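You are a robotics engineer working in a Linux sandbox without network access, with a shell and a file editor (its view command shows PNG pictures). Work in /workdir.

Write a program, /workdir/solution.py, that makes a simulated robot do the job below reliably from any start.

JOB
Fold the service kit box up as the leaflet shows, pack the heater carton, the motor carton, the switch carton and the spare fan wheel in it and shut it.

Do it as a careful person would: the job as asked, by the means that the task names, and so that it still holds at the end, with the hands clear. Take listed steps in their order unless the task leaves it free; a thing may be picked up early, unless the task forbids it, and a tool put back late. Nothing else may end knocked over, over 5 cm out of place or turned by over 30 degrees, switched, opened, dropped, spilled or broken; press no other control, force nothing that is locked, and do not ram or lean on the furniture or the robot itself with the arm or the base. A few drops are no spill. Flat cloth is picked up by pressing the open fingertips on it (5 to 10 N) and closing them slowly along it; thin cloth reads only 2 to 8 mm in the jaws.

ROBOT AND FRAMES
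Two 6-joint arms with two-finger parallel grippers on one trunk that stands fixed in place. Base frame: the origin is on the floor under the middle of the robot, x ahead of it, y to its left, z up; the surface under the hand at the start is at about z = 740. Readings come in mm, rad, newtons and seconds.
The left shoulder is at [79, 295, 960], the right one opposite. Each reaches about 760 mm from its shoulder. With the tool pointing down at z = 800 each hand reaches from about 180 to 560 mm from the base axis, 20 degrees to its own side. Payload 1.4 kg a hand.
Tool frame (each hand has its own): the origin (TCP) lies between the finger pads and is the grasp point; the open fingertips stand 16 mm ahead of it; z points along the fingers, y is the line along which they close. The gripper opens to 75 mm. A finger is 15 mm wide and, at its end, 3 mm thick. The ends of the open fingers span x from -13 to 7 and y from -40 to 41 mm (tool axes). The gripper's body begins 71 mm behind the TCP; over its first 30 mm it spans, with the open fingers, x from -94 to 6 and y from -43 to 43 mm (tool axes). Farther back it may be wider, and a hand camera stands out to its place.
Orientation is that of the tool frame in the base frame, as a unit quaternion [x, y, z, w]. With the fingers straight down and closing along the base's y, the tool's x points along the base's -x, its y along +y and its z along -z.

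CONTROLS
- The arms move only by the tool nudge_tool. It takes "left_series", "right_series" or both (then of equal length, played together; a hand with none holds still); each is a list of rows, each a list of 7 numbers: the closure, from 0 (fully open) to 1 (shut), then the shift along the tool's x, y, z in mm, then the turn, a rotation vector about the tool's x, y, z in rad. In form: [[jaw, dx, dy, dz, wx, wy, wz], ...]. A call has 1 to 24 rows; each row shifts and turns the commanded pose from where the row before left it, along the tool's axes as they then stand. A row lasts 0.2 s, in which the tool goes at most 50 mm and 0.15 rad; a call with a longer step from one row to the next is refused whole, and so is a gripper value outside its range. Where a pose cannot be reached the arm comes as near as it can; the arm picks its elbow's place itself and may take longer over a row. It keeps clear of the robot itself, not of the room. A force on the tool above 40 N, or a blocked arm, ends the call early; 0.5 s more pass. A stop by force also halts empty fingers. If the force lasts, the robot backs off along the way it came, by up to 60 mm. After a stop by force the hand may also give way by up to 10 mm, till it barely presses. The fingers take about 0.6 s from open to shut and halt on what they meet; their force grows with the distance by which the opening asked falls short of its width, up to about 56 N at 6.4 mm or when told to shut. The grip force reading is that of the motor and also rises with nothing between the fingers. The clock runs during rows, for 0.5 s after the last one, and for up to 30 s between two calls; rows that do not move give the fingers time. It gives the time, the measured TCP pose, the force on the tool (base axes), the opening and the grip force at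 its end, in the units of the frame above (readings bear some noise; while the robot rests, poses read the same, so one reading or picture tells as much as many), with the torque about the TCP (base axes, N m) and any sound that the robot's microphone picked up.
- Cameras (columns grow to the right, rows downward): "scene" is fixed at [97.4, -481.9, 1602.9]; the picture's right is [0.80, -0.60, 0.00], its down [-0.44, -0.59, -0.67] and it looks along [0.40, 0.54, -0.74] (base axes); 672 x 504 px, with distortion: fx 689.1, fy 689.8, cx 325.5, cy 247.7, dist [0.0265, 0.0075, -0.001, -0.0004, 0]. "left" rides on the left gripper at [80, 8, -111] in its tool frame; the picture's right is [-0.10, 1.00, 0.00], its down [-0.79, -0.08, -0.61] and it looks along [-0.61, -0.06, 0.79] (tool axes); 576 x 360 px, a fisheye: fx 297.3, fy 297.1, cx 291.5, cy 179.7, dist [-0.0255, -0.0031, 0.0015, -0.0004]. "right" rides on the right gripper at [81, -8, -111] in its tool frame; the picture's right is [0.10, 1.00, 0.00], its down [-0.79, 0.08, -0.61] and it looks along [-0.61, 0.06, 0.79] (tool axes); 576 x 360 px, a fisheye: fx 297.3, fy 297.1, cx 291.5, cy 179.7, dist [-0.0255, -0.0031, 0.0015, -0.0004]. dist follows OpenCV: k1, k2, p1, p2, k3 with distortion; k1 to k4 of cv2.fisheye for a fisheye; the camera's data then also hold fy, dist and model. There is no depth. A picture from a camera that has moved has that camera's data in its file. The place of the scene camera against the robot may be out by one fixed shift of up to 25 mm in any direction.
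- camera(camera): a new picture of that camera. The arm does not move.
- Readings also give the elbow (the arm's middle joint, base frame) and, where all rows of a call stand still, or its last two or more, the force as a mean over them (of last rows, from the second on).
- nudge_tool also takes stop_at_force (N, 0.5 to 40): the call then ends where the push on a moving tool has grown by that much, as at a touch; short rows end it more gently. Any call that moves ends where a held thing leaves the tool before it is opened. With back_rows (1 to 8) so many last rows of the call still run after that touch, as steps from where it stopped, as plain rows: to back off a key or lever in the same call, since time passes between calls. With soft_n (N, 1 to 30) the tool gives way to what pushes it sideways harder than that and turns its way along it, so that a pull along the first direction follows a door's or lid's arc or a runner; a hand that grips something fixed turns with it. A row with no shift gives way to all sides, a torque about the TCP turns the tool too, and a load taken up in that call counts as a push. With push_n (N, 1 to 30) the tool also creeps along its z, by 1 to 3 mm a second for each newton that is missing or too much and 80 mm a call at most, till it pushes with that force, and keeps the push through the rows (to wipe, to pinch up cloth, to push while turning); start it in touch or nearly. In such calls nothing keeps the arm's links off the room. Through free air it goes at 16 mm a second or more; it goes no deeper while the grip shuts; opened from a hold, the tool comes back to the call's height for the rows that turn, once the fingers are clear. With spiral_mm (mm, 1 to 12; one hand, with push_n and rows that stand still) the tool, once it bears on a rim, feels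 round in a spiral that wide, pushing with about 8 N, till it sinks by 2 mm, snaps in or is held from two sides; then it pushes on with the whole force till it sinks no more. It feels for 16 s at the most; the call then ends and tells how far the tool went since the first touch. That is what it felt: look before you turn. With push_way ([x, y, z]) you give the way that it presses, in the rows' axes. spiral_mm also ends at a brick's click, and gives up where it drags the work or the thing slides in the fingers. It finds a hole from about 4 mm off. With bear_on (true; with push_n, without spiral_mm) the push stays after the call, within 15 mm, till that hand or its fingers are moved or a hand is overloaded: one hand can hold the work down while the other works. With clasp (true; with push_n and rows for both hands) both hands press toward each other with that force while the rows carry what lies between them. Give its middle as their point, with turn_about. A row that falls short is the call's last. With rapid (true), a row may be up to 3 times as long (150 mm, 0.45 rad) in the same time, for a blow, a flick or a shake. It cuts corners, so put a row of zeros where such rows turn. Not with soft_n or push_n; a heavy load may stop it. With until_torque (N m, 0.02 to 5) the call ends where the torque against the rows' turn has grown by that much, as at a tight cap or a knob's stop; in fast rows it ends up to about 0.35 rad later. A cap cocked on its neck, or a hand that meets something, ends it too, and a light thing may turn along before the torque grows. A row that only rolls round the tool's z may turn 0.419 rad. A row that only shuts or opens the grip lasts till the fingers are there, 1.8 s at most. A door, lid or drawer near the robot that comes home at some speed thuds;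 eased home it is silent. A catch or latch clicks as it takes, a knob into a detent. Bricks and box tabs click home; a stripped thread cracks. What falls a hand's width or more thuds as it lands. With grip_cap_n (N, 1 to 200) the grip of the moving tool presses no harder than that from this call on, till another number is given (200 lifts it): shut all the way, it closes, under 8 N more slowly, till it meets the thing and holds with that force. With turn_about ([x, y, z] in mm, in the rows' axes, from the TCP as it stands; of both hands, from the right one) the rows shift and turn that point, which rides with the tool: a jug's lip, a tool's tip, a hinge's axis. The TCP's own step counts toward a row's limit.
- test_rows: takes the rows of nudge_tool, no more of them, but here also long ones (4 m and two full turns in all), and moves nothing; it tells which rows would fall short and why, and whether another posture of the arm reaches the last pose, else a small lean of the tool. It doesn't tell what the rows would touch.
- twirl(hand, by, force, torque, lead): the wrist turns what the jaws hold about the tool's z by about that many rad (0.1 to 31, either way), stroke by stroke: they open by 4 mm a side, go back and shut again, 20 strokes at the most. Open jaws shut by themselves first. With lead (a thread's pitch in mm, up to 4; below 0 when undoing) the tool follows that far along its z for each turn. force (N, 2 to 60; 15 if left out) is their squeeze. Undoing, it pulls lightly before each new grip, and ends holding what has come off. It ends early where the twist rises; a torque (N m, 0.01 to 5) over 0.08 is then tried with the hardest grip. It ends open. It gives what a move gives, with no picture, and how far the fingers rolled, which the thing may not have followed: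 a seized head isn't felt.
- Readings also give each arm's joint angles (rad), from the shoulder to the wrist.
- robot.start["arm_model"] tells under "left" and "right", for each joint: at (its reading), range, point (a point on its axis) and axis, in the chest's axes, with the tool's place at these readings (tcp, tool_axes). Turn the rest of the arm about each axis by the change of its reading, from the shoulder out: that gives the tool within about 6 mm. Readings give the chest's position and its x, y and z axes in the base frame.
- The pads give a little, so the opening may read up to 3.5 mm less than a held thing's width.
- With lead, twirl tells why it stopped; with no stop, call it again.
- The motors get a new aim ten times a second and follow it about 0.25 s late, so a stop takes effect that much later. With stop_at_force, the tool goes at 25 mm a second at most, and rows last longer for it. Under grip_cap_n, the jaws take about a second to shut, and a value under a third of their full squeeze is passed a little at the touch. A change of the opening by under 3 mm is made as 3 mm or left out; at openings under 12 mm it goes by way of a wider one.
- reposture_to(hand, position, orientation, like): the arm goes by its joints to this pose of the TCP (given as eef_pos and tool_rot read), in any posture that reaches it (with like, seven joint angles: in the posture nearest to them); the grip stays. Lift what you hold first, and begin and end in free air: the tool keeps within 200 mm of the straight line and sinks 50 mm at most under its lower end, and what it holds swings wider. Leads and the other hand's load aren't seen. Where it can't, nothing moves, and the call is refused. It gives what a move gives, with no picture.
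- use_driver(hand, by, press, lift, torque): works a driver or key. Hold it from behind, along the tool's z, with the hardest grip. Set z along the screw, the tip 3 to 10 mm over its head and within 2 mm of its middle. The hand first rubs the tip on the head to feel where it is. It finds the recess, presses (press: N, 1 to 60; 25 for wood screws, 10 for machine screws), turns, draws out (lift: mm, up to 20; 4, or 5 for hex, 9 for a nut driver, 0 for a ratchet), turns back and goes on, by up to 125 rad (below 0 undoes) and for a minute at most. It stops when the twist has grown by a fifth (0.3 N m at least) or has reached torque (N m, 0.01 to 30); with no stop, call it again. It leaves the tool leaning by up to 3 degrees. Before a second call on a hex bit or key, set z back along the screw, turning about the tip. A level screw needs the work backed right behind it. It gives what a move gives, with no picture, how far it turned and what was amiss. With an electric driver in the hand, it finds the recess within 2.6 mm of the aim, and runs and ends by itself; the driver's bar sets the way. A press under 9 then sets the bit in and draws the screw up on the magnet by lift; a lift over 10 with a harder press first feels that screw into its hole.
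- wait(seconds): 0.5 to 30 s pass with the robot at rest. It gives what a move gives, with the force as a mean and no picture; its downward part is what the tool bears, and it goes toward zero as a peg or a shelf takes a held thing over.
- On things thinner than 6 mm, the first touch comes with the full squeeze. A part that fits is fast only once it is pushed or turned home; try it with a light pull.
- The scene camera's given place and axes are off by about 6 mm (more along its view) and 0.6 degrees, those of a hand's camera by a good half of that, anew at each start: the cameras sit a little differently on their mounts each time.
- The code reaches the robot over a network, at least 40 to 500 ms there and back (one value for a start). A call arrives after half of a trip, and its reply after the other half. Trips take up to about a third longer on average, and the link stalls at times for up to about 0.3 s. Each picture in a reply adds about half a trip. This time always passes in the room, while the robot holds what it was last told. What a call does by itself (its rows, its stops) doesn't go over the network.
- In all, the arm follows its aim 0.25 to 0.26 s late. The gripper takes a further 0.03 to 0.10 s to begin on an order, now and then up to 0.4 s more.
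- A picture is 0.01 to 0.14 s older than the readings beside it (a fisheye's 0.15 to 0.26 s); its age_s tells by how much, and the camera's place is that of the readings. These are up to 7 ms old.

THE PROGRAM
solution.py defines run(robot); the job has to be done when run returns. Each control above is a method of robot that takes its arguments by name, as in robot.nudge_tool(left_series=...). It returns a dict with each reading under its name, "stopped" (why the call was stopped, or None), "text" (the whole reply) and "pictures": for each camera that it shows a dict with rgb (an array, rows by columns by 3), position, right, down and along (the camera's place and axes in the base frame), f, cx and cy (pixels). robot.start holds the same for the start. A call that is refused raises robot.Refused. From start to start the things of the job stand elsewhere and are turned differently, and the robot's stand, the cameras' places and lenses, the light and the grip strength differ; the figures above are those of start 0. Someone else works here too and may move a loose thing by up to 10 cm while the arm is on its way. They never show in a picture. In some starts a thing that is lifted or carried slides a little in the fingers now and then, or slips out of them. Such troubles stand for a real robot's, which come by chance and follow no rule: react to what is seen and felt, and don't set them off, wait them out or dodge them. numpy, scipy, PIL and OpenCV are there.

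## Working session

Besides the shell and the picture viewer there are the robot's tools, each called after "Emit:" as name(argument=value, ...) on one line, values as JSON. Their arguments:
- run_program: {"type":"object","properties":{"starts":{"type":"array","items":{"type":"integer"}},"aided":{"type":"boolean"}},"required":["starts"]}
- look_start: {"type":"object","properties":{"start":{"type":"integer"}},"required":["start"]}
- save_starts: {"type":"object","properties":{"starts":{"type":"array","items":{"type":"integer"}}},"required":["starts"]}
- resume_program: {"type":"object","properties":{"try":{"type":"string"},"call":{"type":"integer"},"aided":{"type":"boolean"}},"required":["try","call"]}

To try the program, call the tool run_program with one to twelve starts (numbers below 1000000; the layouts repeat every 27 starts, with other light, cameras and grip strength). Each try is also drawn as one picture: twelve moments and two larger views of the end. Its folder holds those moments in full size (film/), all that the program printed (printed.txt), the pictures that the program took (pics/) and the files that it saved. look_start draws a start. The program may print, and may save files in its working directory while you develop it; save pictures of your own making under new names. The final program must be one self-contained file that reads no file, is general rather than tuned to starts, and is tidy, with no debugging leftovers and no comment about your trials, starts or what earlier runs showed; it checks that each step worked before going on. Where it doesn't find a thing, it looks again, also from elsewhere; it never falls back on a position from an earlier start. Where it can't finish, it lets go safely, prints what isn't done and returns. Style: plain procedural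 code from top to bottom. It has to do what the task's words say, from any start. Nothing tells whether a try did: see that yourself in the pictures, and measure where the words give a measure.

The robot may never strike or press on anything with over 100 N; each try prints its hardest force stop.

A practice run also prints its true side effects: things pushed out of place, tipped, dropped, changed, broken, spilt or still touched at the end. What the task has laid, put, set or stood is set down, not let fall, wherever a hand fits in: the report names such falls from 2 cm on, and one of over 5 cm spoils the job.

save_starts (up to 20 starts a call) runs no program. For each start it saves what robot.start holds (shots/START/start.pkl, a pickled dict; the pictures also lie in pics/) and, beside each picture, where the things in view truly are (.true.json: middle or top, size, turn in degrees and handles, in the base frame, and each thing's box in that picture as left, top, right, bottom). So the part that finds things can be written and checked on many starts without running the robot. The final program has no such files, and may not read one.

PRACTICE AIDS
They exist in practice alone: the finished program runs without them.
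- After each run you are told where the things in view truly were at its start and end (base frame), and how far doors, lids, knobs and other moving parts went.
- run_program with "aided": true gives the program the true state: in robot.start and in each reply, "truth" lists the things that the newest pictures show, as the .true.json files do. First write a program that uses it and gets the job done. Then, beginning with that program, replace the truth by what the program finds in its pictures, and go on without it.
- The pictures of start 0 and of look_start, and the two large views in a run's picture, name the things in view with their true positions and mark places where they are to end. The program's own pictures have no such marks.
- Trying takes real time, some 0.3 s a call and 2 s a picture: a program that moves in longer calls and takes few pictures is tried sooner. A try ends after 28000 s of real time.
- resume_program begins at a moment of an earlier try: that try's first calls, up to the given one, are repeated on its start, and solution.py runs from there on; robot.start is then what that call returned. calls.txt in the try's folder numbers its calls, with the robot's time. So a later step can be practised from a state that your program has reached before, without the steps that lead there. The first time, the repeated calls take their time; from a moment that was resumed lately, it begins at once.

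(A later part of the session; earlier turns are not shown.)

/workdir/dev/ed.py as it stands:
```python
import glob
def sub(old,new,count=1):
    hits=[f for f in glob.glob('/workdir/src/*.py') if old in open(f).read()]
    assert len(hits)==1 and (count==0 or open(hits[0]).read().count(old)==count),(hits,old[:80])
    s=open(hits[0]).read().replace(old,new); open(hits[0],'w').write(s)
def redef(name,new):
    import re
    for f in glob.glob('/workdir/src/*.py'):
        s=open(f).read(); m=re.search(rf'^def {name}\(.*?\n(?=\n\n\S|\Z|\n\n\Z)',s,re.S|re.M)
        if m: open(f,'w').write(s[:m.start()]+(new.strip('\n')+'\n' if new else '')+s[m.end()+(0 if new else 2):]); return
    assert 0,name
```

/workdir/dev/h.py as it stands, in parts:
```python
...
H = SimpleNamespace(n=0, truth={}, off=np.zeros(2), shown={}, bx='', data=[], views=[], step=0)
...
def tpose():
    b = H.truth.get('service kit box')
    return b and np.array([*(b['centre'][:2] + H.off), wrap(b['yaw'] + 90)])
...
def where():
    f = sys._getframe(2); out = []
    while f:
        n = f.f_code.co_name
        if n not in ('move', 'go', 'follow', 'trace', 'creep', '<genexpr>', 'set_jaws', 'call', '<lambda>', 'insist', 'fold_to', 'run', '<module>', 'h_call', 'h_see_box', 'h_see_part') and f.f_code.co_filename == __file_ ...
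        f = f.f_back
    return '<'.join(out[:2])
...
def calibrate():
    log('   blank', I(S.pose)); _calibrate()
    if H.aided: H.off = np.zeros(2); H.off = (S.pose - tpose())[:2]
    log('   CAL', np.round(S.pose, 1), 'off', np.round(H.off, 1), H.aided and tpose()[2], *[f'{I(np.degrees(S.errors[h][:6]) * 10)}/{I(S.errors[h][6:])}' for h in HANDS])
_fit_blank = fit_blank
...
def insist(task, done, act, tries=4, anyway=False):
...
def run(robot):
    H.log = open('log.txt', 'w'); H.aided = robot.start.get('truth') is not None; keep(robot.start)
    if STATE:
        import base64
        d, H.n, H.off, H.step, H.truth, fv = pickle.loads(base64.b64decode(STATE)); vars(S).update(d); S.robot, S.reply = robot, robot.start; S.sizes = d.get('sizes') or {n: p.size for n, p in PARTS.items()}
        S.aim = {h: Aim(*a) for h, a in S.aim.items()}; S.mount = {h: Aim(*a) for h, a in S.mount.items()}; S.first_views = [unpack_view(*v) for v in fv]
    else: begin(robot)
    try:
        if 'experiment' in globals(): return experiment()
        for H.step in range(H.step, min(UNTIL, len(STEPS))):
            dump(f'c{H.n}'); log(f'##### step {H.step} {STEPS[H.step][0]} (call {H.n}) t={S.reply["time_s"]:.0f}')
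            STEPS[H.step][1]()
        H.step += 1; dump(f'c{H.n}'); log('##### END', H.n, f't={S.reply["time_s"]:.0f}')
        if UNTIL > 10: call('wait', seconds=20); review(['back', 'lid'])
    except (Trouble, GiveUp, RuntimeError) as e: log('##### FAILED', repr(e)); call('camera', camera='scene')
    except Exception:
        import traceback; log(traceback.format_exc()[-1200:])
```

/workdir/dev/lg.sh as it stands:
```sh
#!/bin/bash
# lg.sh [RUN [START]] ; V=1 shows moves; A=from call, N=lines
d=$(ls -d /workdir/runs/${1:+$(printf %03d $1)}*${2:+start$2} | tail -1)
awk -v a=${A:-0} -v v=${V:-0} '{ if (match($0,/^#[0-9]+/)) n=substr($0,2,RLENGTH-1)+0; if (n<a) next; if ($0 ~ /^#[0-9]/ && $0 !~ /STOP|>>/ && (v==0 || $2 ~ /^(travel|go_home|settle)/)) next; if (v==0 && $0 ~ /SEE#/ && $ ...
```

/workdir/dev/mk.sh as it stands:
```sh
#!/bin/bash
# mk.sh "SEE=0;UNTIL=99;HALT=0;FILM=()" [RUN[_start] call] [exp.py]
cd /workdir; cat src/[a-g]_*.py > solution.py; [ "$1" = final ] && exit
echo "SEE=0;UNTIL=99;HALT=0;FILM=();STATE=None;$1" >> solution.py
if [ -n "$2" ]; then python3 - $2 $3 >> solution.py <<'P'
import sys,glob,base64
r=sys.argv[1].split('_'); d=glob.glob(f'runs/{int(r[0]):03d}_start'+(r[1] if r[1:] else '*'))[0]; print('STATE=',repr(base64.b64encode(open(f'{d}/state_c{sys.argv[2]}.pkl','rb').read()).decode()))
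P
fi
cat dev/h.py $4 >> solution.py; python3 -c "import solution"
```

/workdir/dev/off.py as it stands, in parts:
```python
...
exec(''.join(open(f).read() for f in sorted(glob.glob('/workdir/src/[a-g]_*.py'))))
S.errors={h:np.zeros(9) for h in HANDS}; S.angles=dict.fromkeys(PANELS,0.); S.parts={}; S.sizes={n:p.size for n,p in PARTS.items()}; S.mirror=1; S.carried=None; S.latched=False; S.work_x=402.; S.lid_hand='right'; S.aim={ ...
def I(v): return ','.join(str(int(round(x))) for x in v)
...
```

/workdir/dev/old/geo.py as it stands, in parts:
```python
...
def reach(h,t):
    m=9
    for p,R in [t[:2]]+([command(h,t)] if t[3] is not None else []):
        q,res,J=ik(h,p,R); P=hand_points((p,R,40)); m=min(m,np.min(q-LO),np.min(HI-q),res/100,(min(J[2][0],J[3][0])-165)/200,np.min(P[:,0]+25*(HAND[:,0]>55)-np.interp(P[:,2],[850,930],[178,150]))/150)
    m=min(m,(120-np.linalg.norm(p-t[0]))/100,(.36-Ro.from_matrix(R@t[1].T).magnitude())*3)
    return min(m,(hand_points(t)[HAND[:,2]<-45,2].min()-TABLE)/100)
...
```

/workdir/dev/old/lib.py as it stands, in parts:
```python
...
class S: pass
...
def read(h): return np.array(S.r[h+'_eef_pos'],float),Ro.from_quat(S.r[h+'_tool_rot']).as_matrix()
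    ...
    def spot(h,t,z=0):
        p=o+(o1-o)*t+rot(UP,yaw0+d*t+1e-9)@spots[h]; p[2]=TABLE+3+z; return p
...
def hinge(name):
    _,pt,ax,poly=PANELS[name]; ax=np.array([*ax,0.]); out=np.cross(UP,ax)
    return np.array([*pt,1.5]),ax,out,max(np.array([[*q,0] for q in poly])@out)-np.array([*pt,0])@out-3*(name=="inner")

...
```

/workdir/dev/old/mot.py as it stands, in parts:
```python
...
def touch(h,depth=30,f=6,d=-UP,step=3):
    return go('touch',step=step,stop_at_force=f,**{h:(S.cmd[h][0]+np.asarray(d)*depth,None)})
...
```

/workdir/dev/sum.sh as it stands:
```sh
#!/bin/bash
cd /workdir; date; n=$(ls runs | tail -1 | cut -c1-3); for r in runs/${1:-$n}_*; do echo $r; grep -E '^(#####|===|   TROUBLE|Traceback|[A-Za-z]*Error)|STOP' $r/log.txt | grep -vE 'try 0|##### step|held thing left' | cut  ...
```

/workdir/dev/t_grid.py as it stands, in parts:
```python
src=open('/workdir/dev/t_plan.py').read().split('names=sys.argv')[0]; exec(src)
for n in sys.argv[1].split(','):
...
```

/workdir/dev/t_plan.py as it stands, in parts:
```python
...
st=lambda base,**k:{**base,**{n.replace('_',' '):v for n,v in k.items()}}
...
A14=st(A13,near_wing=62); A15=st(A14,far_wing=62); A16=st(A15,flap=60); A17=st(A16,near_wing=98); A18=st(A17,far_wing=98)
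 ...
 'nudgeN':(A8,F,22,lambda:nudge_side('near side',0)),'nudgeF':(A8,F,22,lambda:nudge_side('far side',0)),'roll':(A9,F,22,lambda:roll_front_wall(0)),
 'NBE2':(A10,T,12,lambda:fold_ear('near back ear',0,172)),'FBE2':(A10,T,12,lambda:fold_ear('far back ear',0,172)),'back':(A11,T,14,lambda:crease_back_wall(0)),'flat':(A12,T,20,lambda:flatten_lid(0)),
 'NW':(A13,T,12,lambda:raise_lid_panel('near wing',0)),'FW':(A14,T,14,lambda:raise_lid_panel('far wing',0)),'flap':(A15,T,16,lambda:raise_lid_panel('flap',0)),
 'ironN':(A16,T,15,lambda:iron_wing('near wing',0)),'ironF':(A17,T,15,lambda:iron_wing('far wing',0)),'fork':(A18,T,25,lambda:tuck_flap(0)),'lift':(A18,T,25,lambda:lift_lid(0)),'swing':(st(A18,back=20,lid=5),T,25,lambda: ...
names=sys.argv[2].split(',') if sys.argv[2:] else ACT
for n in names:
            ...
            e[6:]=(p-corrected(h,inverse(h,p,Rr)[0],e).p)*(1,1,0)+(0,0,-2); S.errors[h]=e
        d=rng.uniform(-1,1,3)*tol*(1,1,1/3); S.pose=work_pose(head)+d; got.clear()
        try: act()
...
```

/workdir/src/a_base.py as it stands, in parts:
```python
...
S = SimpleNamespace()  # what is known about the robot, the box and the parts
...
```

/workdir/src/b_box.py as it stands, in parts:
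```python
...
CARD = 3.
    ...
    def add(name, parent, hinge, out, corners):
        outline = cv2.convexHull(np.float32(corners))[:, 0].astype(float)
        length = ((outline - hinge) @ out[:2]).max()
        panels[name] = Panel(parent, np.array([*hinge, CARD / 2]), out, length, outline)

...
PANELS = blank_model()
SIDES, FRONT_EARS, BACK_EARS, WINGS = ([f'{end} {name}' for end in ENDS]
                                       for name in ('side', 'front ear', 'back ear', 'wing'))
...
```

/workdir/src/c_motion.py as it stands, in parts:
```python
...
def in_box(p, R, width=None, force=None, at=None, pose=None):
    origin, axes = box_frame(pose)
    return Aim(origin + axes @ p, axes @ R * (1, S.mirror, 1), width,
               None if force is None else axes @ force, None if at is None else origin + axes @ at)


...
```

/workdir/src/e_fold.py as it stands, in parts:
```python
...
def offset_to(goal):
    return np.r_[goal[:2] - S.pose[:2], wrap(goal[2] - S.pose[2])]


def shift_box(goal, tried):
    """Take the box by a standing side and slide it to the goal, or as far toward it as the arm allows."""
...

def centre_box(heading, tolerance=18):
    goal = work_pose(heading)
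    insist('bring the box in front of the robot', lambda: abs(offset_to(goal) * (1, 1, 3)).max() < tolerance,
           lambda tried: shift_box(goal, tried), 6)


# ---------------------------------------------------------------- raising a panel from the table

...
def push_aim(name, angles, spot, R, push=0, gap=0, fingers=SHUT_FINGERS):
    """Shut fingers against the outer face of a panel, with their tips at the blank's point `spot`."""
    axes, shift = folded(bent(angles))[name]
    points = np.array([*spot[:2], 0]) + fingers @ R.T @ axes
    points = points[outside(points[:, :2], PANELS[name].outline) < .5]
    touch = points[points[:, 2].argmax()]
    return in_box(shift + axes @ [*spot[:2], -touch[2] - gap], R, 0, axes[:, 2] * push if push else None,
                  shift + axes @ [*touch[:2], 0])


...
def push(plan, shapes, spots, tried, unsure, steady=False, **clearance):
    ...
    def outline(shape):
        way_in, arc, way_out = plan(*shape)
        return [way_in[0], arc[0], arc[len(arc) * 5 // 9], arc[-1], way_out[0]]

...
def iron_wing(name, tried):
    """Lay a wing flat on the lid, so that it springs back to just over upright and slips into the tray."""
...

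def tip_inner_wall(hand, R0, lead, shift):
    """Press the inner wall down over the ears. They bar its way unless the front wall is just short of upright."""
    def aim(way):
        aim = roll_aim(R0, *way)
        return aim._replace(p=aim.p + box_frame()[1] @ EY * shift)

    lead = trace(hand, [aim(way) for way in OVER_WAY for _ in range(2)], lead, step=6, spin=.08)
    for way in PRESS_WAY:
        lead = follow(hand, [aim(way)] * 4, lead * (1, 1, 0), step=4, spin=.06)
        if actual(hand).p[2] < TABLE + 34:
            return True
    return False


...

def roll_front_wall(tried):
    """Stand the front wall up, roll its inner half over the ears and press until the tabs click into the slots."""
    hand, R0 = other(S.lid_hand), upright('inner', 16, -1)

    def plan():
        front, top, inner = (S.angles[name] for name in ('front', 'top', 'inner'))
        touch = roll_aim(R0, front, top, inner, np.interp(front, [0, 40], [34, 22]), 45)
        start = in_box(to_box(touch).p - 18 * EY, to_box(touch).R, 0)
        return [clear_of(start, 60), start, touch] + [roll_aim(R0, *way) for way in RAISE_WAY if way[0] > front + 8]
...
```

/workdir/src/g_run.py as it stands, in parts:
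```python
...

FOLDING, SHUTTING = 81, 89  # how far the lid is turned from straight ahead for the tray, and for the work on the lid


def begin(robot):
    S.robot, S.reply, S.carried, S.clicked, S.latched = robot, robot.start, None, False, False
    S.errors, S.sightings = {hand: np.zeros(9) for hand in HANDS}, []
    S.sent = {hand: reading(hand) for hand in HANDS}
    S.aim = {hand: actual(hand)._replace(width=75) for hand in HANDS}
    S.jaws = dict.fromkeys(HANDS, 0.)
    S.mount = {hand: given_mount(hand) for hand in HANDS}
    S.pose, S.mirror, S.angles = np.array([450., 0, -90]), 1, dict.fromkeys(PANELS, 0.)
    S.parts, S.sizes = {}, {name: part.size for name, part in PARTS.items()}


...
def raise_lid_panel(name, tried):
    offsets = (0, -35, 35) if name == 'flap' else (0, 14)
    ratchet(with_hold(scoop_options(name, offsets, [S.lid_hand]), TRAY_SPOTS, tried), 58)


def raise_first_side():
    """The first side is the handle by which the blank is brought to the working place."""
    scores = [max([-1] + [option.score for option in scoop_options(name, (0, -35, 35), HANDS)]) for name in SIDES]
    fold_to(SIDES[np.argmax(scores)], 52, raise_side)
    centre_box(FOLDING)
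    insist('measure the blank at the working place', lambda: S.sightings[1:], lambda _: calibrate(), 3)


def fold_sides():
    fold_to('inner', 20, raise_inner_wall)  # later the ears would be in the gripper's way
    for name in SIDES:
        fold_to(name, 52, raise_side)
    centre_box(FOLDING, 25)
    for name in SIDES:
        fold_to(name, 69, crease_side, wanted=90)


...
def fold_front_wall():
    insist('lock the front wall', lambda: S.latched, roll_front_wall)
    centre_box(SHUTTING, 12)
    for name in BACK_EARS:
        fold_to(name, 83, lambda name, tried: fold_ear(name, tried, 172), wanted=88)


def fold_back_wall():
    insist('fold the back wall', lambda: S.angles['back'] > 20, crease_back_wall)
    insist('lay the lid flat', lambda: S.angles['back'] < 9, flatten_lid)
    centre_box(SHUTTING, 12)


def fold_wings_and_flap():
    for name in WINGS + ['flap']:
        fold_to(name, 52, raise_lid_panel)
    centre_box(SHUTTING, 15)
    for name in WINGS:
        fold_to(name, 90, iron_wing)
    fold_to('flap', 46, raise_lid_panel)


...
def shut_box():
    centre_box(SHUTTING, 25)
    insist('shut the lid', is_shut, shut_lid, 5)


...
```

```bash
cd /workdir; V=1 A=526 N=56 W=130 X="SEE#" dev/lg.sh 101 8 | sed 's/roll_front_wall/R/g; s/tip_inner_wall/T/'; echo; V=1 A=0 N=2000 W=130 X="SEE#" dev/lg.sh 101 0 | grep -E "roll_front|tip_inner" | sed 's/roll_front_wall/R/g; s/tip_inner_wall/T/' | tail -32
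```

```text
#526 with_hold<with_hold l:32,28,5 e2,3,-1 F5,2,24 o0 g35
   OPT R right 0.20  z28,68,-68 x96,-19,19 1 hold 30,25
#530 R r:58,-176,14 e0,1,2 F4,0,2 o0 g36
#531 R r:58,-161,10 e0,-2,-2 F-1,-1,-1 o0 g35
#532 R r:58,-139,40 e0,-2,-2 F-3,-2,-2 o0 g35 | front=10 top=7 inner=45
#533 R r:57,-118,57 e-1,-3,-3 F3,-3,1 o0 g36 | front=22 top=11 inner=56
#534 R r:60,-92,67 e1,-2,-5 F-1,-3,0 o0 g35 | front=41 inner=61
#535 R r:58,-86,65 e1,-1,-2 F2,-2,2 o34 g0 | front=57 top=10 inner=55
#536 T<R r:58,-62,66 e0,0,-4 F1,-2,0 o41 g0 | front=78 inner=49 NS=77 NFE=86 FS=78 FFE=86
#537 T<R r:58,-62,66 e0,0,-6 F1,-2,0 o41 g0 | top=8
#538 T<R r:58,-55,66 e0,3,-1 F6,-2,2 o41 g0 | front=84 inner=51 NFE=88 FFE=88
#539 T<R r:57,-55,66 e-1,5,2 F0,0,2 o41 g0
#540 T<R r:57,-53,56 e-2,7,3 F2,-1,4 o41 g1 | top=12 inner=70
#541 T<R r:57,-54,56 e-3,8,3 F-1,0,4 o41 g2
#542 T<R r:57,-55,53 e-4,8,2 F2,0,7 o41 g1 | front=81 inner=80
#543 T<R r:56,-51,46 e-5,11,-2 F-1,2,12 o39 g4 | front=87 top=9 inner=91 NS=80 NFE=96 FFE=90
#544 T<R r:56,-55,28 e-7,10,-17 F2,3,10 o39 g2 | front=90 top=16 inner=115 NS=84 NFE=90 FS=84
#545 R r:57,-60,25 e-1,0,3 F1,0,4 o9 g42 | top=53 inner=124 NS=87 FS=87
#546 R r:58,-61,26 e0,4,4 F3,0,2 o12 g5 | top=48 inner=122
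#547 R r:61,-60,22 e3,5,5 F2,0,16 o12 g4 | top=52
#548 R r:62,-62,18 e4,3,1 F1,0,26 o12 g2 | top=70 inner=105
#549 R r:62,-62,18 e4,3,1 F2,-1,27 o10 g21 | inner=107
#550 R r:62,-63,18 e4,2,1 F3,-2,26 o13 g1
#551 R r:62,-63,19 e4,2,2 F1,0,27 o10 g25
#552 R r:62,-64,18 e4,1,1 F1,0,26 o13 g0
#553 R r:62,-63,18 e4,2,1 F1,0,26 o10 g26
#554 R r:62,-64,18 e4,1,1 F2,-2,27 o13 g0
#555 R r:63,-63,18 e5,2,1 F0,-1,26 o10 g28
#556 R r:62,-63,18 e4,2,1 F1,0,27 o13 g0 | inner=109
#557 R r:62,-63,18 e4,2,1 F3,0,27 o10 g13
#558 R r:62,-64,18 e4,1,1 F2,-1,27 o13 g0
#559 R r:62,-63,18 e4,2,1 F2,0,27 o10 g27
#560 R r:62,-63,18 e4,2,1 F0,-1,27 o12 g0
#561 R r:62,-63,18 e4,2,1 F0,2,26 o10 g13
#562 R r:62,-64,18 e4,1,1 F2,-2,28 o13 g0
#563 R r:62,-63,18 e4,2,1 F0,1,26 o10 g27
#564 R r:62,-64,18 e4,1,1 F2,-1,26 o12 g0
#565 R r:62,-63,19 e4,2,2 F0,1,26 o10 g14
#566 R r:62,-64,18 e4,1,1 F0,1,26 o13 g0
#567 R r:62,-63,18 e4,2,1 F-1,1,26 o10 g10
#568 R r:62,-64,18 e4,1,1 F0,0,25 o13 g0
#569 R r:52,-65,97 e3,0,-3 F0,0,-2 o30 g0 | front=52 top=40 inner=70 NS=81 NFE=81 FS=81 FFE=81
#573 finish<R l:25,30,76 e1,1,-4 F0,0,0 o0 g34
=== lock the front wall try 1 (call 580, step 5)
#583 with_hold<with_hold l:30,28,19 e0,3,1 F7,0,3 o0 g36
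#584 with_hold<with_hold l:31,28,5 e1,3,-1 F3,2,23 o0 g37
   OPT R right 0.20  z28,68,-68 x96,-19,19 1 hold 30,25
#588 R r:58,-71,71 e0,0,1 F1,1,1 o0 g33
#589 R r:60,-55,69 e2,-1,0 F-1,0,-1 o0 g33
#590 T<R r:56,-57,68 e-1,5,0 F1,0,0 o40 g0
#591 T<R r:57,-61,68 e-2,5,-1 F5,0,2 o40 g0
#592 T<R r:59,-62,57 e-1,1,-6 F-5,0,-1 o43 g0 | front=50 NFE=80
#593 T<R r:60,-59,59 e1,1,-8 F-1,0,-1 o43 g0
#594 T<R r:53,-58,53 e-5,-2,-9 F5,-2,0 o40 g0
#595 T<R r:54,-56,54 e-8,-2,-10 F-2,0,1 o40 g0
#596 T<R r:54,-51,53 e-11,2,2 F-1,-1,10 o40 g0 | front=56 NFE=88 FFE=88

#399 R l:59,-87,64 e2,-3,-2 F3,-2,2 o33 g0 | front=72 NS=76 NFE=84
#400 T<R l:58,-63,67 e1,-2,-3 F1,-2,0 o41 g0 | front=89 top=6 inner=41 NFE=89 FFE=89
#401 T<R l:58,-62,67 e0,-1,-4 F0,-3,0 o41 g0
#402 T<R l:58,-58,65 e0,-2,0 F2,-3,3 o41 g0 | front=91 inner=49 NFE=93 FFE=93
#403 T<R l:58,-57,65 e1,-1,2 F0,-3,3 o41 g0 | top=8
#404 T<R l:58,-53,57 e0,1,4 F3,-3,5 o41 g0 | front=93 top=13 inner=62 NFE=101 FFE=102
#405 T<R l:58,-54,57 e0,2,5 F1,-1,6 o41 g1
#406 T<R l:58,-54,57 e-1,3,6 F1,-1,7 o41 g1 | inner=68
#407 T<R l:57,-54,53 e-1,3,5 F1,-1,13 o38 g2 | top=11 inner=79 NS=78
#408 T<R l:57,-54,51 e-2,4,6 F0,-2,21 o38 g1 | inner=83 FS=80
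#409 T<R l:58,-54,49 e-2,4,9 F-1,-1,26 o38 g0 | inner=88 NS=81
#410 T<R l:58,-55,45 e-2,4,10 F-1,0,28 o35 g0 | inner=96 NS=83 NFE=98 FS=83 FFE=98
#411 T<R l:54,-65,62 e-4,0,-8 F-1,0,-1 o39 g0 | front=81 inner=62 NS=78 NFE=87 FS=78 FFE=87
#412 T<R l:57,-66,67 e-4,0,-9 F-1,0,-2 o39 g0
#413 T<R l:59,-62,65 e-3,-1,-5 F2,-2,1 o42 g0
#414 T<R l:58,-62,65 e-3,-1,-3 F1,-2,1 o42 g0
#415 T<R l:58,-60,57 e-3,-1,-2 F5,-4,4 o42 g0 | inner=80
#416 T<R l:58,-60,57 e-2,-2,0 F2,-2,4 o42 g0
#417 T<R l:57,-56,53 e-3,1,2 F2,-1,6 o40 g3 | front=87 inner=84 NFE=95 FFE=94
#418 T<R l:57,-53,48 e-4,6,0 F0,-1,11 o40 g4 | front=92 inner=86 NS=81 NFE=102 FS=81 FFE=101
#419 T<R l:56,-54,45 e-6,9,0 F1,1,17 o39 g2 | inner=91 NS=82
#420 T<R l:53,-58,19 e-11,8,-21 F2,2,11 o37 g1 | front=89 top=28 inner=114 NS=85 NFE=90 FS=85 FFE=90
#421 R l:54,-68,17 e-4,-7,-6 F3,-2,4 o8 g54 | top=57 inner=123 NS=88 FS=88
#422 R l:56,-67,23 e-2,-2,1 F3,-2,2 o12 g4 | top=53 inner=120
#423 R l:56,-67,22 e-2,-2,5 F3,-1,17 o12 g3 | top=55
#424 R l:58,-68,19 e0,-3,2 F2,-1,27 o12 g4 | top=69 inner=106
#425 R l:58,-70,19 e0,-5,2 F0,1,27 o10 g12 | inner=110
#426 R l:59,-68,19 e1,-3,2 F-1,-1,27 o13 g1 | top=90 inner=90 NS=89 FS=89 >> heard: click, click
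#427 R l:59,-70,18 e1,-5,1 F-1,-1,27 o10 g12
#428 R l:59,-69,18 e1,-4,1 F-1,1,26 o13 g0
#429 R l:50,-66,97 e1,-1,-4 F1,0,-1 o30 g0
#433 finish<R r:2,44,77 e2,1,-4 F1,1,-1
```

```bash
cd /workdir; cat > /tmp/e1.py <<'E'
exec(open('/workdir/dev/ed.py').read())
redef('fold_to','''def work_on_box(task, done, act, tries=4, anyway=False):
    """Insist on a task for which the box has to be at its working place, and all the more exactly after a miss."""
    def attempt(tried):
        if S.place is not None:
            centre_box(S.place, 10 if tried else 24)
        act(tried)

    insist(task, done, attempt, tries, anyway)


def fold_to(name, least, how, wanted=0):
    """Work on a panel until it stays at `least`; one try is made in any case if it falls short of `wanted`."""
    work_on_box(f'fold the {name}', lambda: S.angles[name] >= least, lambda tried: how(name, tried),
                anyway=S.angles[name] < wanted)
''')
redef('work_pose','''# Where both arms reach the box well: how far ahead, how far away from the lid hand, and how far the lid is turned to it.
FOLDING, SHUTTING = (402, 35, 82), (400, 45, 92)


def work_pose(place):
    return np.multiply(place, (1., S.mirror, -S.mirror))
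''')
redef('centre_box','''def centre_box(place, tolerance):
    S.place, goal = place, work_pose(place)
    insist('bring the box in front of the robot', lambda: abs(offset_to(goal) * (1, 1, 3)).max() < tolerance,
           lambda tried: shift_box(goal, tried), 6)
''')
sub('''FOLDING, SHUTTING = 81, 89  # how far the lid is turned from straight ahead for the tray, and for the work on the lid


''','')
sub("S.pose, S.mirror, S.angles = np.array([450., 0, -90]), 1, dict.fromkeys(PANELS, 0.)","S.pose, S.place, S.mirror, S.angles = np.array([450., 0, -90]), None, 1, dict.fromkeys(PANELS, 0.)")
sub("    centre_box(FOLDING)\n","    centre_box(FOLDING, 15)\n")
sub('''    centre_box(FOLDING, 25)
    for name in SIDES:
        fold_to(name, 69''','''    for name in SIDES:
        fold_to(name, 69''')
sub('''    insist('lock the front wall', lambda: S.latched, roll_front_wall)
    centre_box(SHUTTING, 12)
''','''    work_on_box('lock the front wall', lambda: S.latched, roll_front_wall)
''')
redef('fold_back_wall','''def fold_back_wall():
    centre_box(FOLDING, 15)
    work_on_box('fold the back wall', lambda: S.angles['back'] > 20, crease_back_wall)
    work_on_box('lay the lid flat', lambda: S.angles['back'] < 9, flatten_lid)
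''')
redef('fold_wings_and_flap','''def fold_wings_and_flap():
    for name in WINGS + ['flap']:
        fold_to(name, 52, raise_lid_panel)
    for name, place in zip(WINGS, (FOLDING, SHUTTING)):
        centre_box(place, 12)
        fold_to(name, 90, iron_wing)
    fold_to('flap', 46, raise_lid_panel)
''')
sub('''    centre_box(SHUTTING, 25)
    insist('shut the lid', is_shut, shut_lid, 5)''','''    centre_box(SHUTTING, 25)
    insist('shut the lid', is_shut, shut_lid, 5)''')
sub("return [way_in[0], arc[0], arc[len(arc) * 5 // 9], arc[-1], way_out[0]]","return [*way_in[:2], arc[0], arc[len(arc) * 5 // 9], arc[-1], way_out[0]]")
sub('''    return in_box(shift + axes @ [*spot[:2], -touch[2] - gap], R, 0, axes[:, 2] * push if push else None,
                  shift + axes @ [*touch[:2], 0])''','''    p = np.maximum(shift + axes @ [*spot[:2], -touch[2] - gap], (-np.inf, -np.inf, CARD))
    return in_box(p, R, 0, axes[:, 2] * push if push else None, shift + axes @ [*touch[:2], 0])''')
E
python3 /tmp/e1.py; sed -i 's/S.work_x=402.;/S.place=None; S.sightings=[];/' dev/off.py; python3 - <<'E'
s=open('/workdir/dev/h.py').read()
s=s.replace("""    if H.aided: H.off = np.zeros(2); H.off = (S.pose - tpose())[:2]
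""","""    if H.aided: H.off = np.zeros(2); H.off = (S.pose - tpose())[:2]
""").replace("'insist', 'fold_to',","'insist', 'fold_to', 'attempt', 'work_on_box', 'logged',")
s=s.replace("S.sizes = d.get('sizes')","S.place = d.get('place'); S.sightings = d.get('sightings', [1]); S.sizes = d.get('sizes')")
open('/workdir/dev/h.py','w').write(s)
E
sed -i "s/'NBE2':(A10,T/'NBE2':(A10,F/; s/'FBE2':(A10,T/'FBE2':(A10,F/; s/'back':(A11,T/'back':(A11,F/; s/'flat':(A12,T/'flat':(A12,F/; s/(A13,T/(A13,F/; s/(A14,T/(A14,F/; s/(A15,T/(A15,F/; s/(A16,T/(A16,F/" dev/t_plan.py
(timeout 560 python3 dev/t_plan.py 12 raiseF,creaseF,NBE2,FBE2,back > /tmp/p1.txt 2>&1 & timeout 560 python3 dev/t_plan.py 12 flat,NW,FW,flap,ironN,ironF,fork,lift,swing > /tmp/p2.txt 2>&1; wait); cat /tmp/p1.txt /tmp/p2.txt; dev/mk.sh "SEE=2;HALT=0;UNTIL=99;FILM=()"
```

```text
raiseF free [-1.    0.03  0.21] score [-1.   -0.03  0.17] gap [ 0. 99. 99.] 0.2s [m-1 -8,-12,6: 0.01 99] [m1 17,10,3: -1.00 0]
creaseF free [-1.    0.05  0.17] score [-1.   -0.18 -0.  ] gap [ 0. 49. 69.] 2.9s [m1 21,12,4: -1.00 0]
NBE2 free [0.28 0.28 0.38] score [0.07 0.14 0.15] gap [23. 26. 32.] 1.3s
FBE2 free [0.07 0.14 0.15] score [0.08 0.1  0.16] gap [16. 19. 21.] 1.3s
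back free [0.05 0.11 0.17] score [0.02 0.08 0.14] gap [99. 99. 99.] 0.0s
flat free [0.05 0.13 0.33] score [0.1  0.16 0.16] gap [ 3.  6. 10.] 0.4s [m1 -7,12,-3: 0.39 11] [m1 4,-10,5: 0.42 9] [m-1 14,15,0: 0.52 3] [m1 16,-3,1: 0.48 8] [m-1 -13,-5,-2: 0.42 10]
NW free [0.18 0.18 0.22] score [0.05 0.05 0.09] gap [59. 69. 70.] 0.4s
FW free [-1.    0.    0.11] score [-1.   -0.06  0.04] gap [ 0. 40. 59.] 0.4s [m1 11,-2,1: 0.01 65] [m1 10,4,3: -1.00 0] [m1 13,8,3: 0.01 70] [m-1 8,1,-3: 0.02 55] [m1 1,-5,-1: 0.00 40]
flap free [0.18 0.25 0.38] score [0.2  0.24 0.24] gap [43. 50. 61.] 0.4s
ironN free [0.02 0.05 0.14] score [-0.08 -0.04  0.09] gap [66. 66. 70.] 1.3s [m-1 -7,-10,5: 0.02 82]
ironF free [0.03 0.06 0.14] score [-0.07 -0.04  0.04] gap [ 7. 10. 24.] 1.3s [m1 11,4,3: 0.03 9] [m-1 -2,5,0: 0.06 7]
fork free [0.38 0.55 0.65] score [0.3 0.3 0.3] gap [99. 99. 99.] 0.0s
lift free [0.18 0.3  0.35] score [0.06 0.18 0.18] gap [99. 99. 99.] 0.0s
swing free [0.28 0.29 0.43] score [0.25 0.25 0.26] gap [99. 99. 99.] 0.0s
```

```bash
cd /workdir; python3 - <<'E'
s=open('/workdir/dev/t_plan.py').read()
s=s.replace("names=sys.argv[2]","""ACT.update(FW2=(st(A13,near_wing=98),T,12,lambda:raise_lid_panel('far wing',0)),flap2=(st(A13,near_wing=98,far_wing=62),T,16,lambda:raise_lid_panel('flap',0)),ironN2=(A14,F,12,lambda:iron_wing('near wing',0)),
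 FW3=(A14,T,12,lambda:raise_lid_panel('far wing',0)),NW3=(A13,T,12,lambda:raise_lid_panel('near wing',0)))
names=sys.argv[2]""")
open('/workdir/dev/t_plan.py','w').write(s)
E
(timeout 560 python3 dev/t_plan.py 20 FW2,flap2,FW3,NW3 > /tmp/p1.txt 2>&1 & timeout 560 python3 dev/t_plan.py 20 ironN2,NW > /tmp/p2.txt 2>&1; wait); cat /tmp/p1.txt /tmp/p2.txt
```

```text
FW2 free [0.14 0.17 0.27] score [0.11 0.14 0.23] gap [29. 41. 48.] 0.5s
flap2 free [0.17 0.25 0.39] score [0.18 0.23 0.24] gap [36. 40. 50.] 0.5s
FW3 free [0.14 0.17 0.27] score [0.11 0.14 0.23] gap [29. 41. 48.] 0.5s
NW3 free [0.17 0.19 0.25] score [0.11 0.15 0.16] gap [32. 33. 53.] 0.5s
ironN2 free [0.01 0.02 0.17] score [0.01 0.02 0.12] gap [64. 67. 81.] 1.5s [m1 -4,7,-2: 0.04 86] [m-1 -5,-8,4: 0.02 68] [m-1 -10,11,0: 0.01 77] [m1 -3,-12,-3: 0.02 64]
NW free [0.14 0.18 0.24] score [0.04 0.05 0.12] gap [59. 69. 75.] 0.5s
```

```bash
cd /workdir; cat > /tmp/e1.py <<'E'
exec(open('/workdir/dev/ed.py').read())
redef('work_on_box','''def work_on_box(task, done, act, tries=4, anyway=False, end=0):
    """Insist on a task at the working place. After a miss, an `end` of the box is brought toward easy reach."""
    def attempt(tried):
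        if S.place is not None:
            centre_box(np.add(S.place, (14 * end * (tried > 0), 0, 0)), 9 if tried else 24)
        act(tried)

    insist(task, done, attempt, tries, anyway)
''')
sub("anyway=S.angles[name] < wanted)","anyway=S.angles[name] < wanted, end=np.sign(PANELS[name].hinge[0]))")
sub("FOLDING, SHUTTING = (402, 35, 82), (400, 45, 92)","FOLDING, TIPPING, SHUTTING = (400, 35, 82), (408, 30, 82), (400, 45, 92)")
sub("    S.place, goal = place, work_pose(place)\n","    goal = work_pose(place)\n")
sub("    centre_box(FOLDING, 15)\n    insist('measure","    work_at(FOLDING, 15)\n    insist('measure")
sub("    centre_box(FOLDING, 15)\n    work_on_box('fold the back","    work_at(TIPPING, 15)\n    work_on_box('fold the back")
sub('''# ---------------------------------------------------------------- raising a panel from the table''','''def work_at(place, tolerance):
    S.place = place
    centre_box(place, tolerance)


# ---------------------------------------------------------------- raising a panel from the table''')
redef('fold_wings_and_flap','''def fold_wings_and_flap():
    for name, place in zip(WINGS, (TIPPING, SHUTTING)):
        work_at(place, 15)
        fold_to(name, 52, raise_lid_panel)
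        fold_to(name, 90, iron_wing)
    fold_to('flap', 52, raise_lid_panel)
''')
E
python3 /tmp/e1.py; dev/mk.sh "SEE=2;HALT=0;UNTIL=99;FILM=()"
```

```text
(no output)
```

Emit:
run_program(starts=[8,25], aided=true)

```text
start 8: the program ran to its end; ended at 879 s after 667 calls; force stops 0; side effects: none; picture: runs/102_start8/film.png
truly, at the start (base frame, mm): service kit box middle [424.0, 187.0, 741.0], turned 26.0 degrees; heater carton middle [595.0, 535.0, 753.0], turned -94.0 degrees; service kit box inside top [423.0, 188.0, 743.0], turned 26.0 degrees; motor carton middle [645.0, 148.0, 753.0], turned -15.0 degrees; switch carton middle [486.0, -315.0, 751.0], turned 115.0 degrees; spare fan wheel middle [346.0, -251.0, 748.0], turned 64.0 degrees; service kit box back wall middle [382.0, 271.0, 741.0], turned to -0.0 degrees (shut 90.0, open 0.0); service kit box lid middle [343.0, 350.0, 741.0], turned to -0.0 degrees (shut 90.0, open 0.0); service kit box left back ear middle [283.0, 221.0, 741.0], turned to 0.0 degrees (shut 90.0, open 0.0); service kit box left lid wing middle [252.0, 309.0, 741.0], turned to 0.0 degrees (shut 90.0, open 0.0); service kit box right back ear middle [482.0, 319.0, 741.0], turned to 0.0 degrees (shut 90.0, open 0.0); service kit box left side middle [324.0, 138.0, 741.0], turned to 0.0 degrees (shut 90.0, open 0.0); service kit box right lid wing middle [432.0, 397.0, 741.0], turned to 0.0 degrees (shut 90.0, open 0.0); service kit box lid flap middle [306.0, 426.0, 741.0], turned to 0.0 degrees (shut 90.0, open 0.0); service kit box right side middle [523.0, 236.0, 741.0], turned to -0.0 degrees (shut 90.0, open 0.0); service kit box front wall middle [465.0, 102.0, 741.0], turned to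 -0.0 degrees (shut 90.0, open 0.0)
truly, at the end (base frame, mm): service kit box middle [391.0, -32.0, 742.0], turned -8.0 degrees; heater carton middle [595.0, 535.0, 753.0], turned -94.0 degrees; service kit box inside top [391.0, -30.0, 743.0], turned -8.0 degrees; motor carton middle [609.0, 348.0, 753.0], turned -1.0 degrees; switch carton middle [486.0, -315.0, 751.0], turned 115.0 degrees; spare fan wheel middle [384.0, -354.0, 748.0], turned 64.0 degrees; service kit box inner wall middle [371.0, -177.0, 753.0], turned to 26.7 degrees (shut 90.0, open 0.0); service kit box lid flap middle [428.0, 232.0, 742.0], turned to 0.1 degrees (shut 90.0, open 0.0); service kit box left lid wing middle [317.0, 165.0, 742.0], turned to 0.1 degrees (shut 90.0, open 0.0); service kit box wall top middle [374.0, -153.0, 742.0], turned to 0.1 degrees (shut 90.0, open 0.0); service kit box lid middle [416.0, 148.0, 742.0], turned to 0.0 degrees (shut 90.0, open 0.0); service kit box front wall middle [378.0, -125.0, 742.0], turned to 0.4 degrees (shut 90.0, open 0.0); service kit box right front ear middle [474.0, -140.0, 763.0], turned to 0.0 degrees (shut 90.0, open 0.0); yellow banded nozzle middle [320.0, -500.0, 763.0], turned -90.0 degrees; service kit box left front ear middle [268.0, -111.0, 742.0], turned to 0.6 degrees (shut 90.0, open 0.0); service kit box left back ear middle [294.0, 76.0, 742.0], turned to 0.6 degrees (shut 90.0, open 0.0)
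truly, parts that move: service kit box back wall turns from 90 (shut) to 0 (open) degrees: -0 at the start, -1.1 to 0.8 on the way, -0 at the end; service kit box lid turns from 90 (shut) to 0 (open) degrees: -0 at the start, -0.1 to 0.1 on the way, 0 at the end; service kit box left back ear turns from 90 (shut) to 0 (open) degrees: 0 at the start, 0 to 0.9 on the way, 0.6 at the end; service kit box left lid wing turns from 90 (shut) to 0 (open) degrees: 0 at the start, 0 to 0.1 on the way, 0.1 at the end; service kit box right back ear turns from 90 (shut) to 0 (open) degrees: 0 at the start, 0 to 0 on the way, 0 at the end; service kit box left side turns from 90 (shut) to 0 (open) degrees: 0 at the start, 0 to 0.4 on the way, 0.4 at the end; service kit box right lid wing turns from 90 (shut) to 0 (open) degrees: 0 at the start, 0 to 0.1 on the way, 0.1 at the end; service kit box lid flap turns from 90 (shut) to 0 (open) degrees: 0 at the start, 0 to 0.1 on the way, 0.1 at the end
Could not move the heater carton out of the way this time: the heater carton is nowhere to be seen
Could not move the heater carton out of the way this time: the heater carton is nowhere to be seen
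Could not move the heater carton out of the way this time: the heater carton is nowhere to be seen
Could not move the heater carton out of the way this time: the heater carton is nowhere to be seen
Could not move the heater carton out of the way this time: the heater carton is nowhere to be seen

start 25: the program ran to its end; ended at 903 s after 517 calls; force stops 0; side effects: none; picture: runs/102_start25/film.png
truly, at the start (base frame, mm): service kit box middle [519.0, 36.0, 741.0], turned 114.0 degrees; heater carton middle [375.0, 425.0, 753.0], turned 74.0 degrees; service kit box inside top [517.0, 35.0, 743.0], turned 114.0 degrees; motor carton middle [588.0, 378.0, 753.0], turned 171.0 degrees; switch carton middle [598.0, -238.0, 751.0], turned 86.0 degrees; spare fan wheel middle [324.0, -224.0, 748.0], turned -99.0 degrees; service kit box lid middle [352.0, -39.0, 741.0], turned to -0.0 degrees (shut 90.0, open 0.0); service kit box lid flap middle [276.0, -73.0, 741.0], turned to 0.0 degrees (shut 90.0, open 0.0); service kit box left lid wing middle [391.0, -131.0, 741.0], turned to 0.0 degrees (shut 90.0, open 0.0); service kit box right lid wing middle [309.0, 52.0, 741.0], turned to 0.0 degrees (shut 90.0, open 0.0); service kit box back wall middle [433.0, -2.0, 741.0], turned to -0.0 degrees (shut 90.0, open 0.0); service kit box right back ear middle [388.0, 99.0, 741.0], turned to 0.0 degrees (shut 90.0, open 0.0); service kit box left back ear middle [479.0, -103.0, 741.0], turned to 0.0 degrees (shut 90.0, open 0.0); service kit box right side middle [473.0, 137.0, 741.0], turned to 0.0 degrees (shut 90.0, open 0.0); service kit box right front ear middle [560.0, 176.0, 741.0], turned to -0.0 degrees (shut 90.0, open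 0.0); service kit box left side middle [564.0, -66.0, 741.0], turned to -0.0 degrees (shut 90.0, open 0.0)
truly, at the end (base frame, mm): service kit box middle [407.0, 35.0, 742.0], turned -176.0 degrees; heater carton middle [375.0, 425.0, 753.0], turned 74.0 degrees; service kit box inside top [407.0, 33.0, 743.0], turned -176.0 degrees; motor carton middle [588.0, 378.0, 753.0], turned 171.0 degrees; switch carton middle [598.0, -238.0, 751.0], turned 86.0 degrees; spare fan wheel middle [436.0, -351.0, 748.0], turned -91.0 degrees; service kit box right front ear middle [345.0, 97.0, 766.0], turned to 89.6 degrees (shut 90.0, open 0.0); service kit box wall top middle [403.0, 101.0, 791.0], turned to 89.0 degrees (shut 90.0, open 0.0); service kit box front wall middle [403.0, 104.0, 766.0], turned to 89.4 degrees (shut 90.0, open 0.0); service kit box inner wall middle [403.0, 97.0, 766.0], turned to 90.1 degrees (shut 90.0, open 0.0); service kit box right side middle [320.0, 30.0, 766.0], turned to 89.2 degrees (shut 90.0, open 0.0); service kit box right back ear middle [352.0, -37.0, 766.0], turned to 83.4 degrees (shut 90.0, open 0.0); service kit box left side middle [494.0, 40.0, 766.0], turned to 89.2 degrees (shut 90.0, open 0.0); service kit box left back ear middle [471.0, -32.0, 766.0], turned to 80.1 degrees (shut 90.0, open 0.0); service kit box back wall middle [413.0, -59.0, 742.0], turned to 0.0 degrees (shut 90.0, open 0.0); service kit box lid flap middle [423.0, -231.0, 741.0], turned to 0.0 degrees (shut 90.0, open 0.0)
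truly, parts that move: service kit box lid turns from 90 (shut) to 0 (open) degrees: -0 at the start, -0 to 0.1 on the way, 0 at the end; service kit box lid flap turns from 90 (shut) to 0 (open) degrees: 0 at the start, 0 to 0 on the way, 0 at the end; service kit box left lid wing turns from 90 (shut) to 0 (open) degrees: 0 at the start, 0 to 0.1 on the way, 0.1 at the end; service kit box right lid wing turns from 90 (shut) to 0 (open) degrees: 0 at the start, 0 to 0.1 on the way, 0.1 at the end; service kit box back wall turns from 90 (shut) to 0 (open) degrees: -0 at the start, -0.9 to 4.7 on the way, 0 at the end; service kit box right back ear turns from 90 (shut) to 0 (open) degrees: 0 at the start, -0.8 to 157.3 on the way, 83.4 at the end; service kit box left back ear turns from 90 (shut) to 0 (open) degrees: 0 at the start, -1.3 to 151.7 on the way, 80.1 at the end; service kit box right side turns from 90 (shut) to 0 (open) degrees: 0 at the start, 0 to 128.4 on the way, 89.2 at the end
Could not lock the front wall this time: a pose was out of reach
The left hand is hindered: a pose was out of reach
The left hand is hindered: a pose was out of reach
```

```bash
cd /workdir; dev/sum.sh; grep -E "CAL" runs/102_*/log.txt | cut -c1-150; grep -E "PART|heater" runs/102_start8/log.txt | cut -c1-140 | head -30; cat runs/102_start8/printed.txt | tail -5
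```

```text
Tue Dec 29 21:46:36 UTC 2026
runs/102_start25
   TROUBLE a pose was out of reach
##### FAILED Trouble('a pose was out of reach')
runs/102_start8
   TROUBLE the heater carton is nowhere to be seen
=== move the heater carton out of the way try 1 (call 124, step 1)
   TROUBLE the heater carton is nowhere to be seen
=== move the heater carton out of the way try 2 (call 182, step 1)
   TROUBLE the heater carton is nowhere to be seen
=== move the heater carton out of the way try 3 (call 240, step 1)
   TROUBLE the heater carton is nowhere to be seen
=== move the heater carton out of the way try 4 (call 298, step 1)
   TROUBLE the heater carton is nowhere to be seen
=== move the heater carton out of the way try 5 (call 356, step 1)
=== fold the inner try 1 (call 552, step 3)
=== bring the box in front of the robot try 1 (call 570, step 3)
=== bring the box in front of the robot try 2 (call 588, step 3)
=== bring the box in front of the robot try 3 (call 607, step 3)
=== bring the box in front of the robot try 4 (call 626, step 3)
=== bring the box in front of the robot try 5 (call 646, step 3)
##### FAILED GiveUp('bring the box in front of the robot')
runs/102_start25/log.txt:   CAL [ 519.1   35.2 -156. ] off [ 0.1 -0.8] -156.0 1,-3,-1,-41,-9,12/-14,4,-2 -4,-2,0,-19,-10,40/-6,3,-2
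runs/102_start25/log.txt:   CAL [395.4  31.6 -82.3] off [ 0.4 -0.4] -82.0 -2,-1,-4,-39,-9,10/-15,2,-3 -1,0,-4,-15,-9,43/-6,5,-3
runs/102_start8/log.txt:   CAL [424.4 185.4 116.6] off [ 0.4 -1.6] 116.0 -1,0,2,-35,11,11/-12,-4,0 8,5,2,-22,35,-18/-4,-8,-3
runs/102_start8/log.txt:   CAL [387.9 -32.3  81.9] off [-0.1 -1.3] 82.0 0,1,1,-34,12,12/-13,-3,0 8,5,-4,-19,38,-17/-5,-8,-5
   PART heater carton False False BAD
   PART motor carton 649,151,740,163 -185,-132,0 err [3.2, 4.1, 0.0, -1.9]
   PART switch carton 484,-320,740,118 173,-478,0 err [-2.6, -3.0, 0.0, 3.3]
   PART spare fan wheel 346,-256,740,0 267,-359,0 err [-0.1, -2.9, 0.0, -63.8]
=== move the heater carton out of the way try 0 (call 66, step 1)
   PART heater carton False False BAD
   PART heater carton False False BAD
   PART heater carton False False BAD
   TROUBLE the heater carton is nowhere to be seen
=== move the heater carton out of the way try 1 (call 124, step 1)
   PART heater carton False False BAD
   PART heater carton False False BAD
   PART heater carton False False BAD
   TROUBLE the heater carton is nowhere to be seen
=== move the heater carton out of the way try 2 (call 182, step 1)
   PART heater carton False False BAD
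   PART heater carton False False BAD
   PART heater carton False False BAD
   TROUBLE the heater carton is nowhere to be seen
=== move the heater carton out of the way try 3 (call 240, step 1)
   PART heater carton False False BAD
   PART heater carton False False BAD
   PART heater carton False False BAD
   TROUBLE the heater carton is nowhere to be seen
=== move the heater carton out of the way try 4 (call 298, step 1)
   PART heater carton False False BAD
   PART heater carton False False BAD
   PART heater carton False False BAD
   TROUBLE the heater carton is nowhere to be seen
=== move the heater carton out of the way try 5 (call 356, step 1)
Could not move the heater carton out of the way this time: the heater carton is nowhere to be seen
Could not move the heater carton out of the way this time: the heater carton is nowhere to be seen
Could not move the heater carton out of the way this time: the heater carton is nowhere to be seen
Could not move the heater carton out of the way this time: the heater carton is nowhere to be seen
Could not move the heater carton out of the way this time: the heater carton is nowhere to be seen
```

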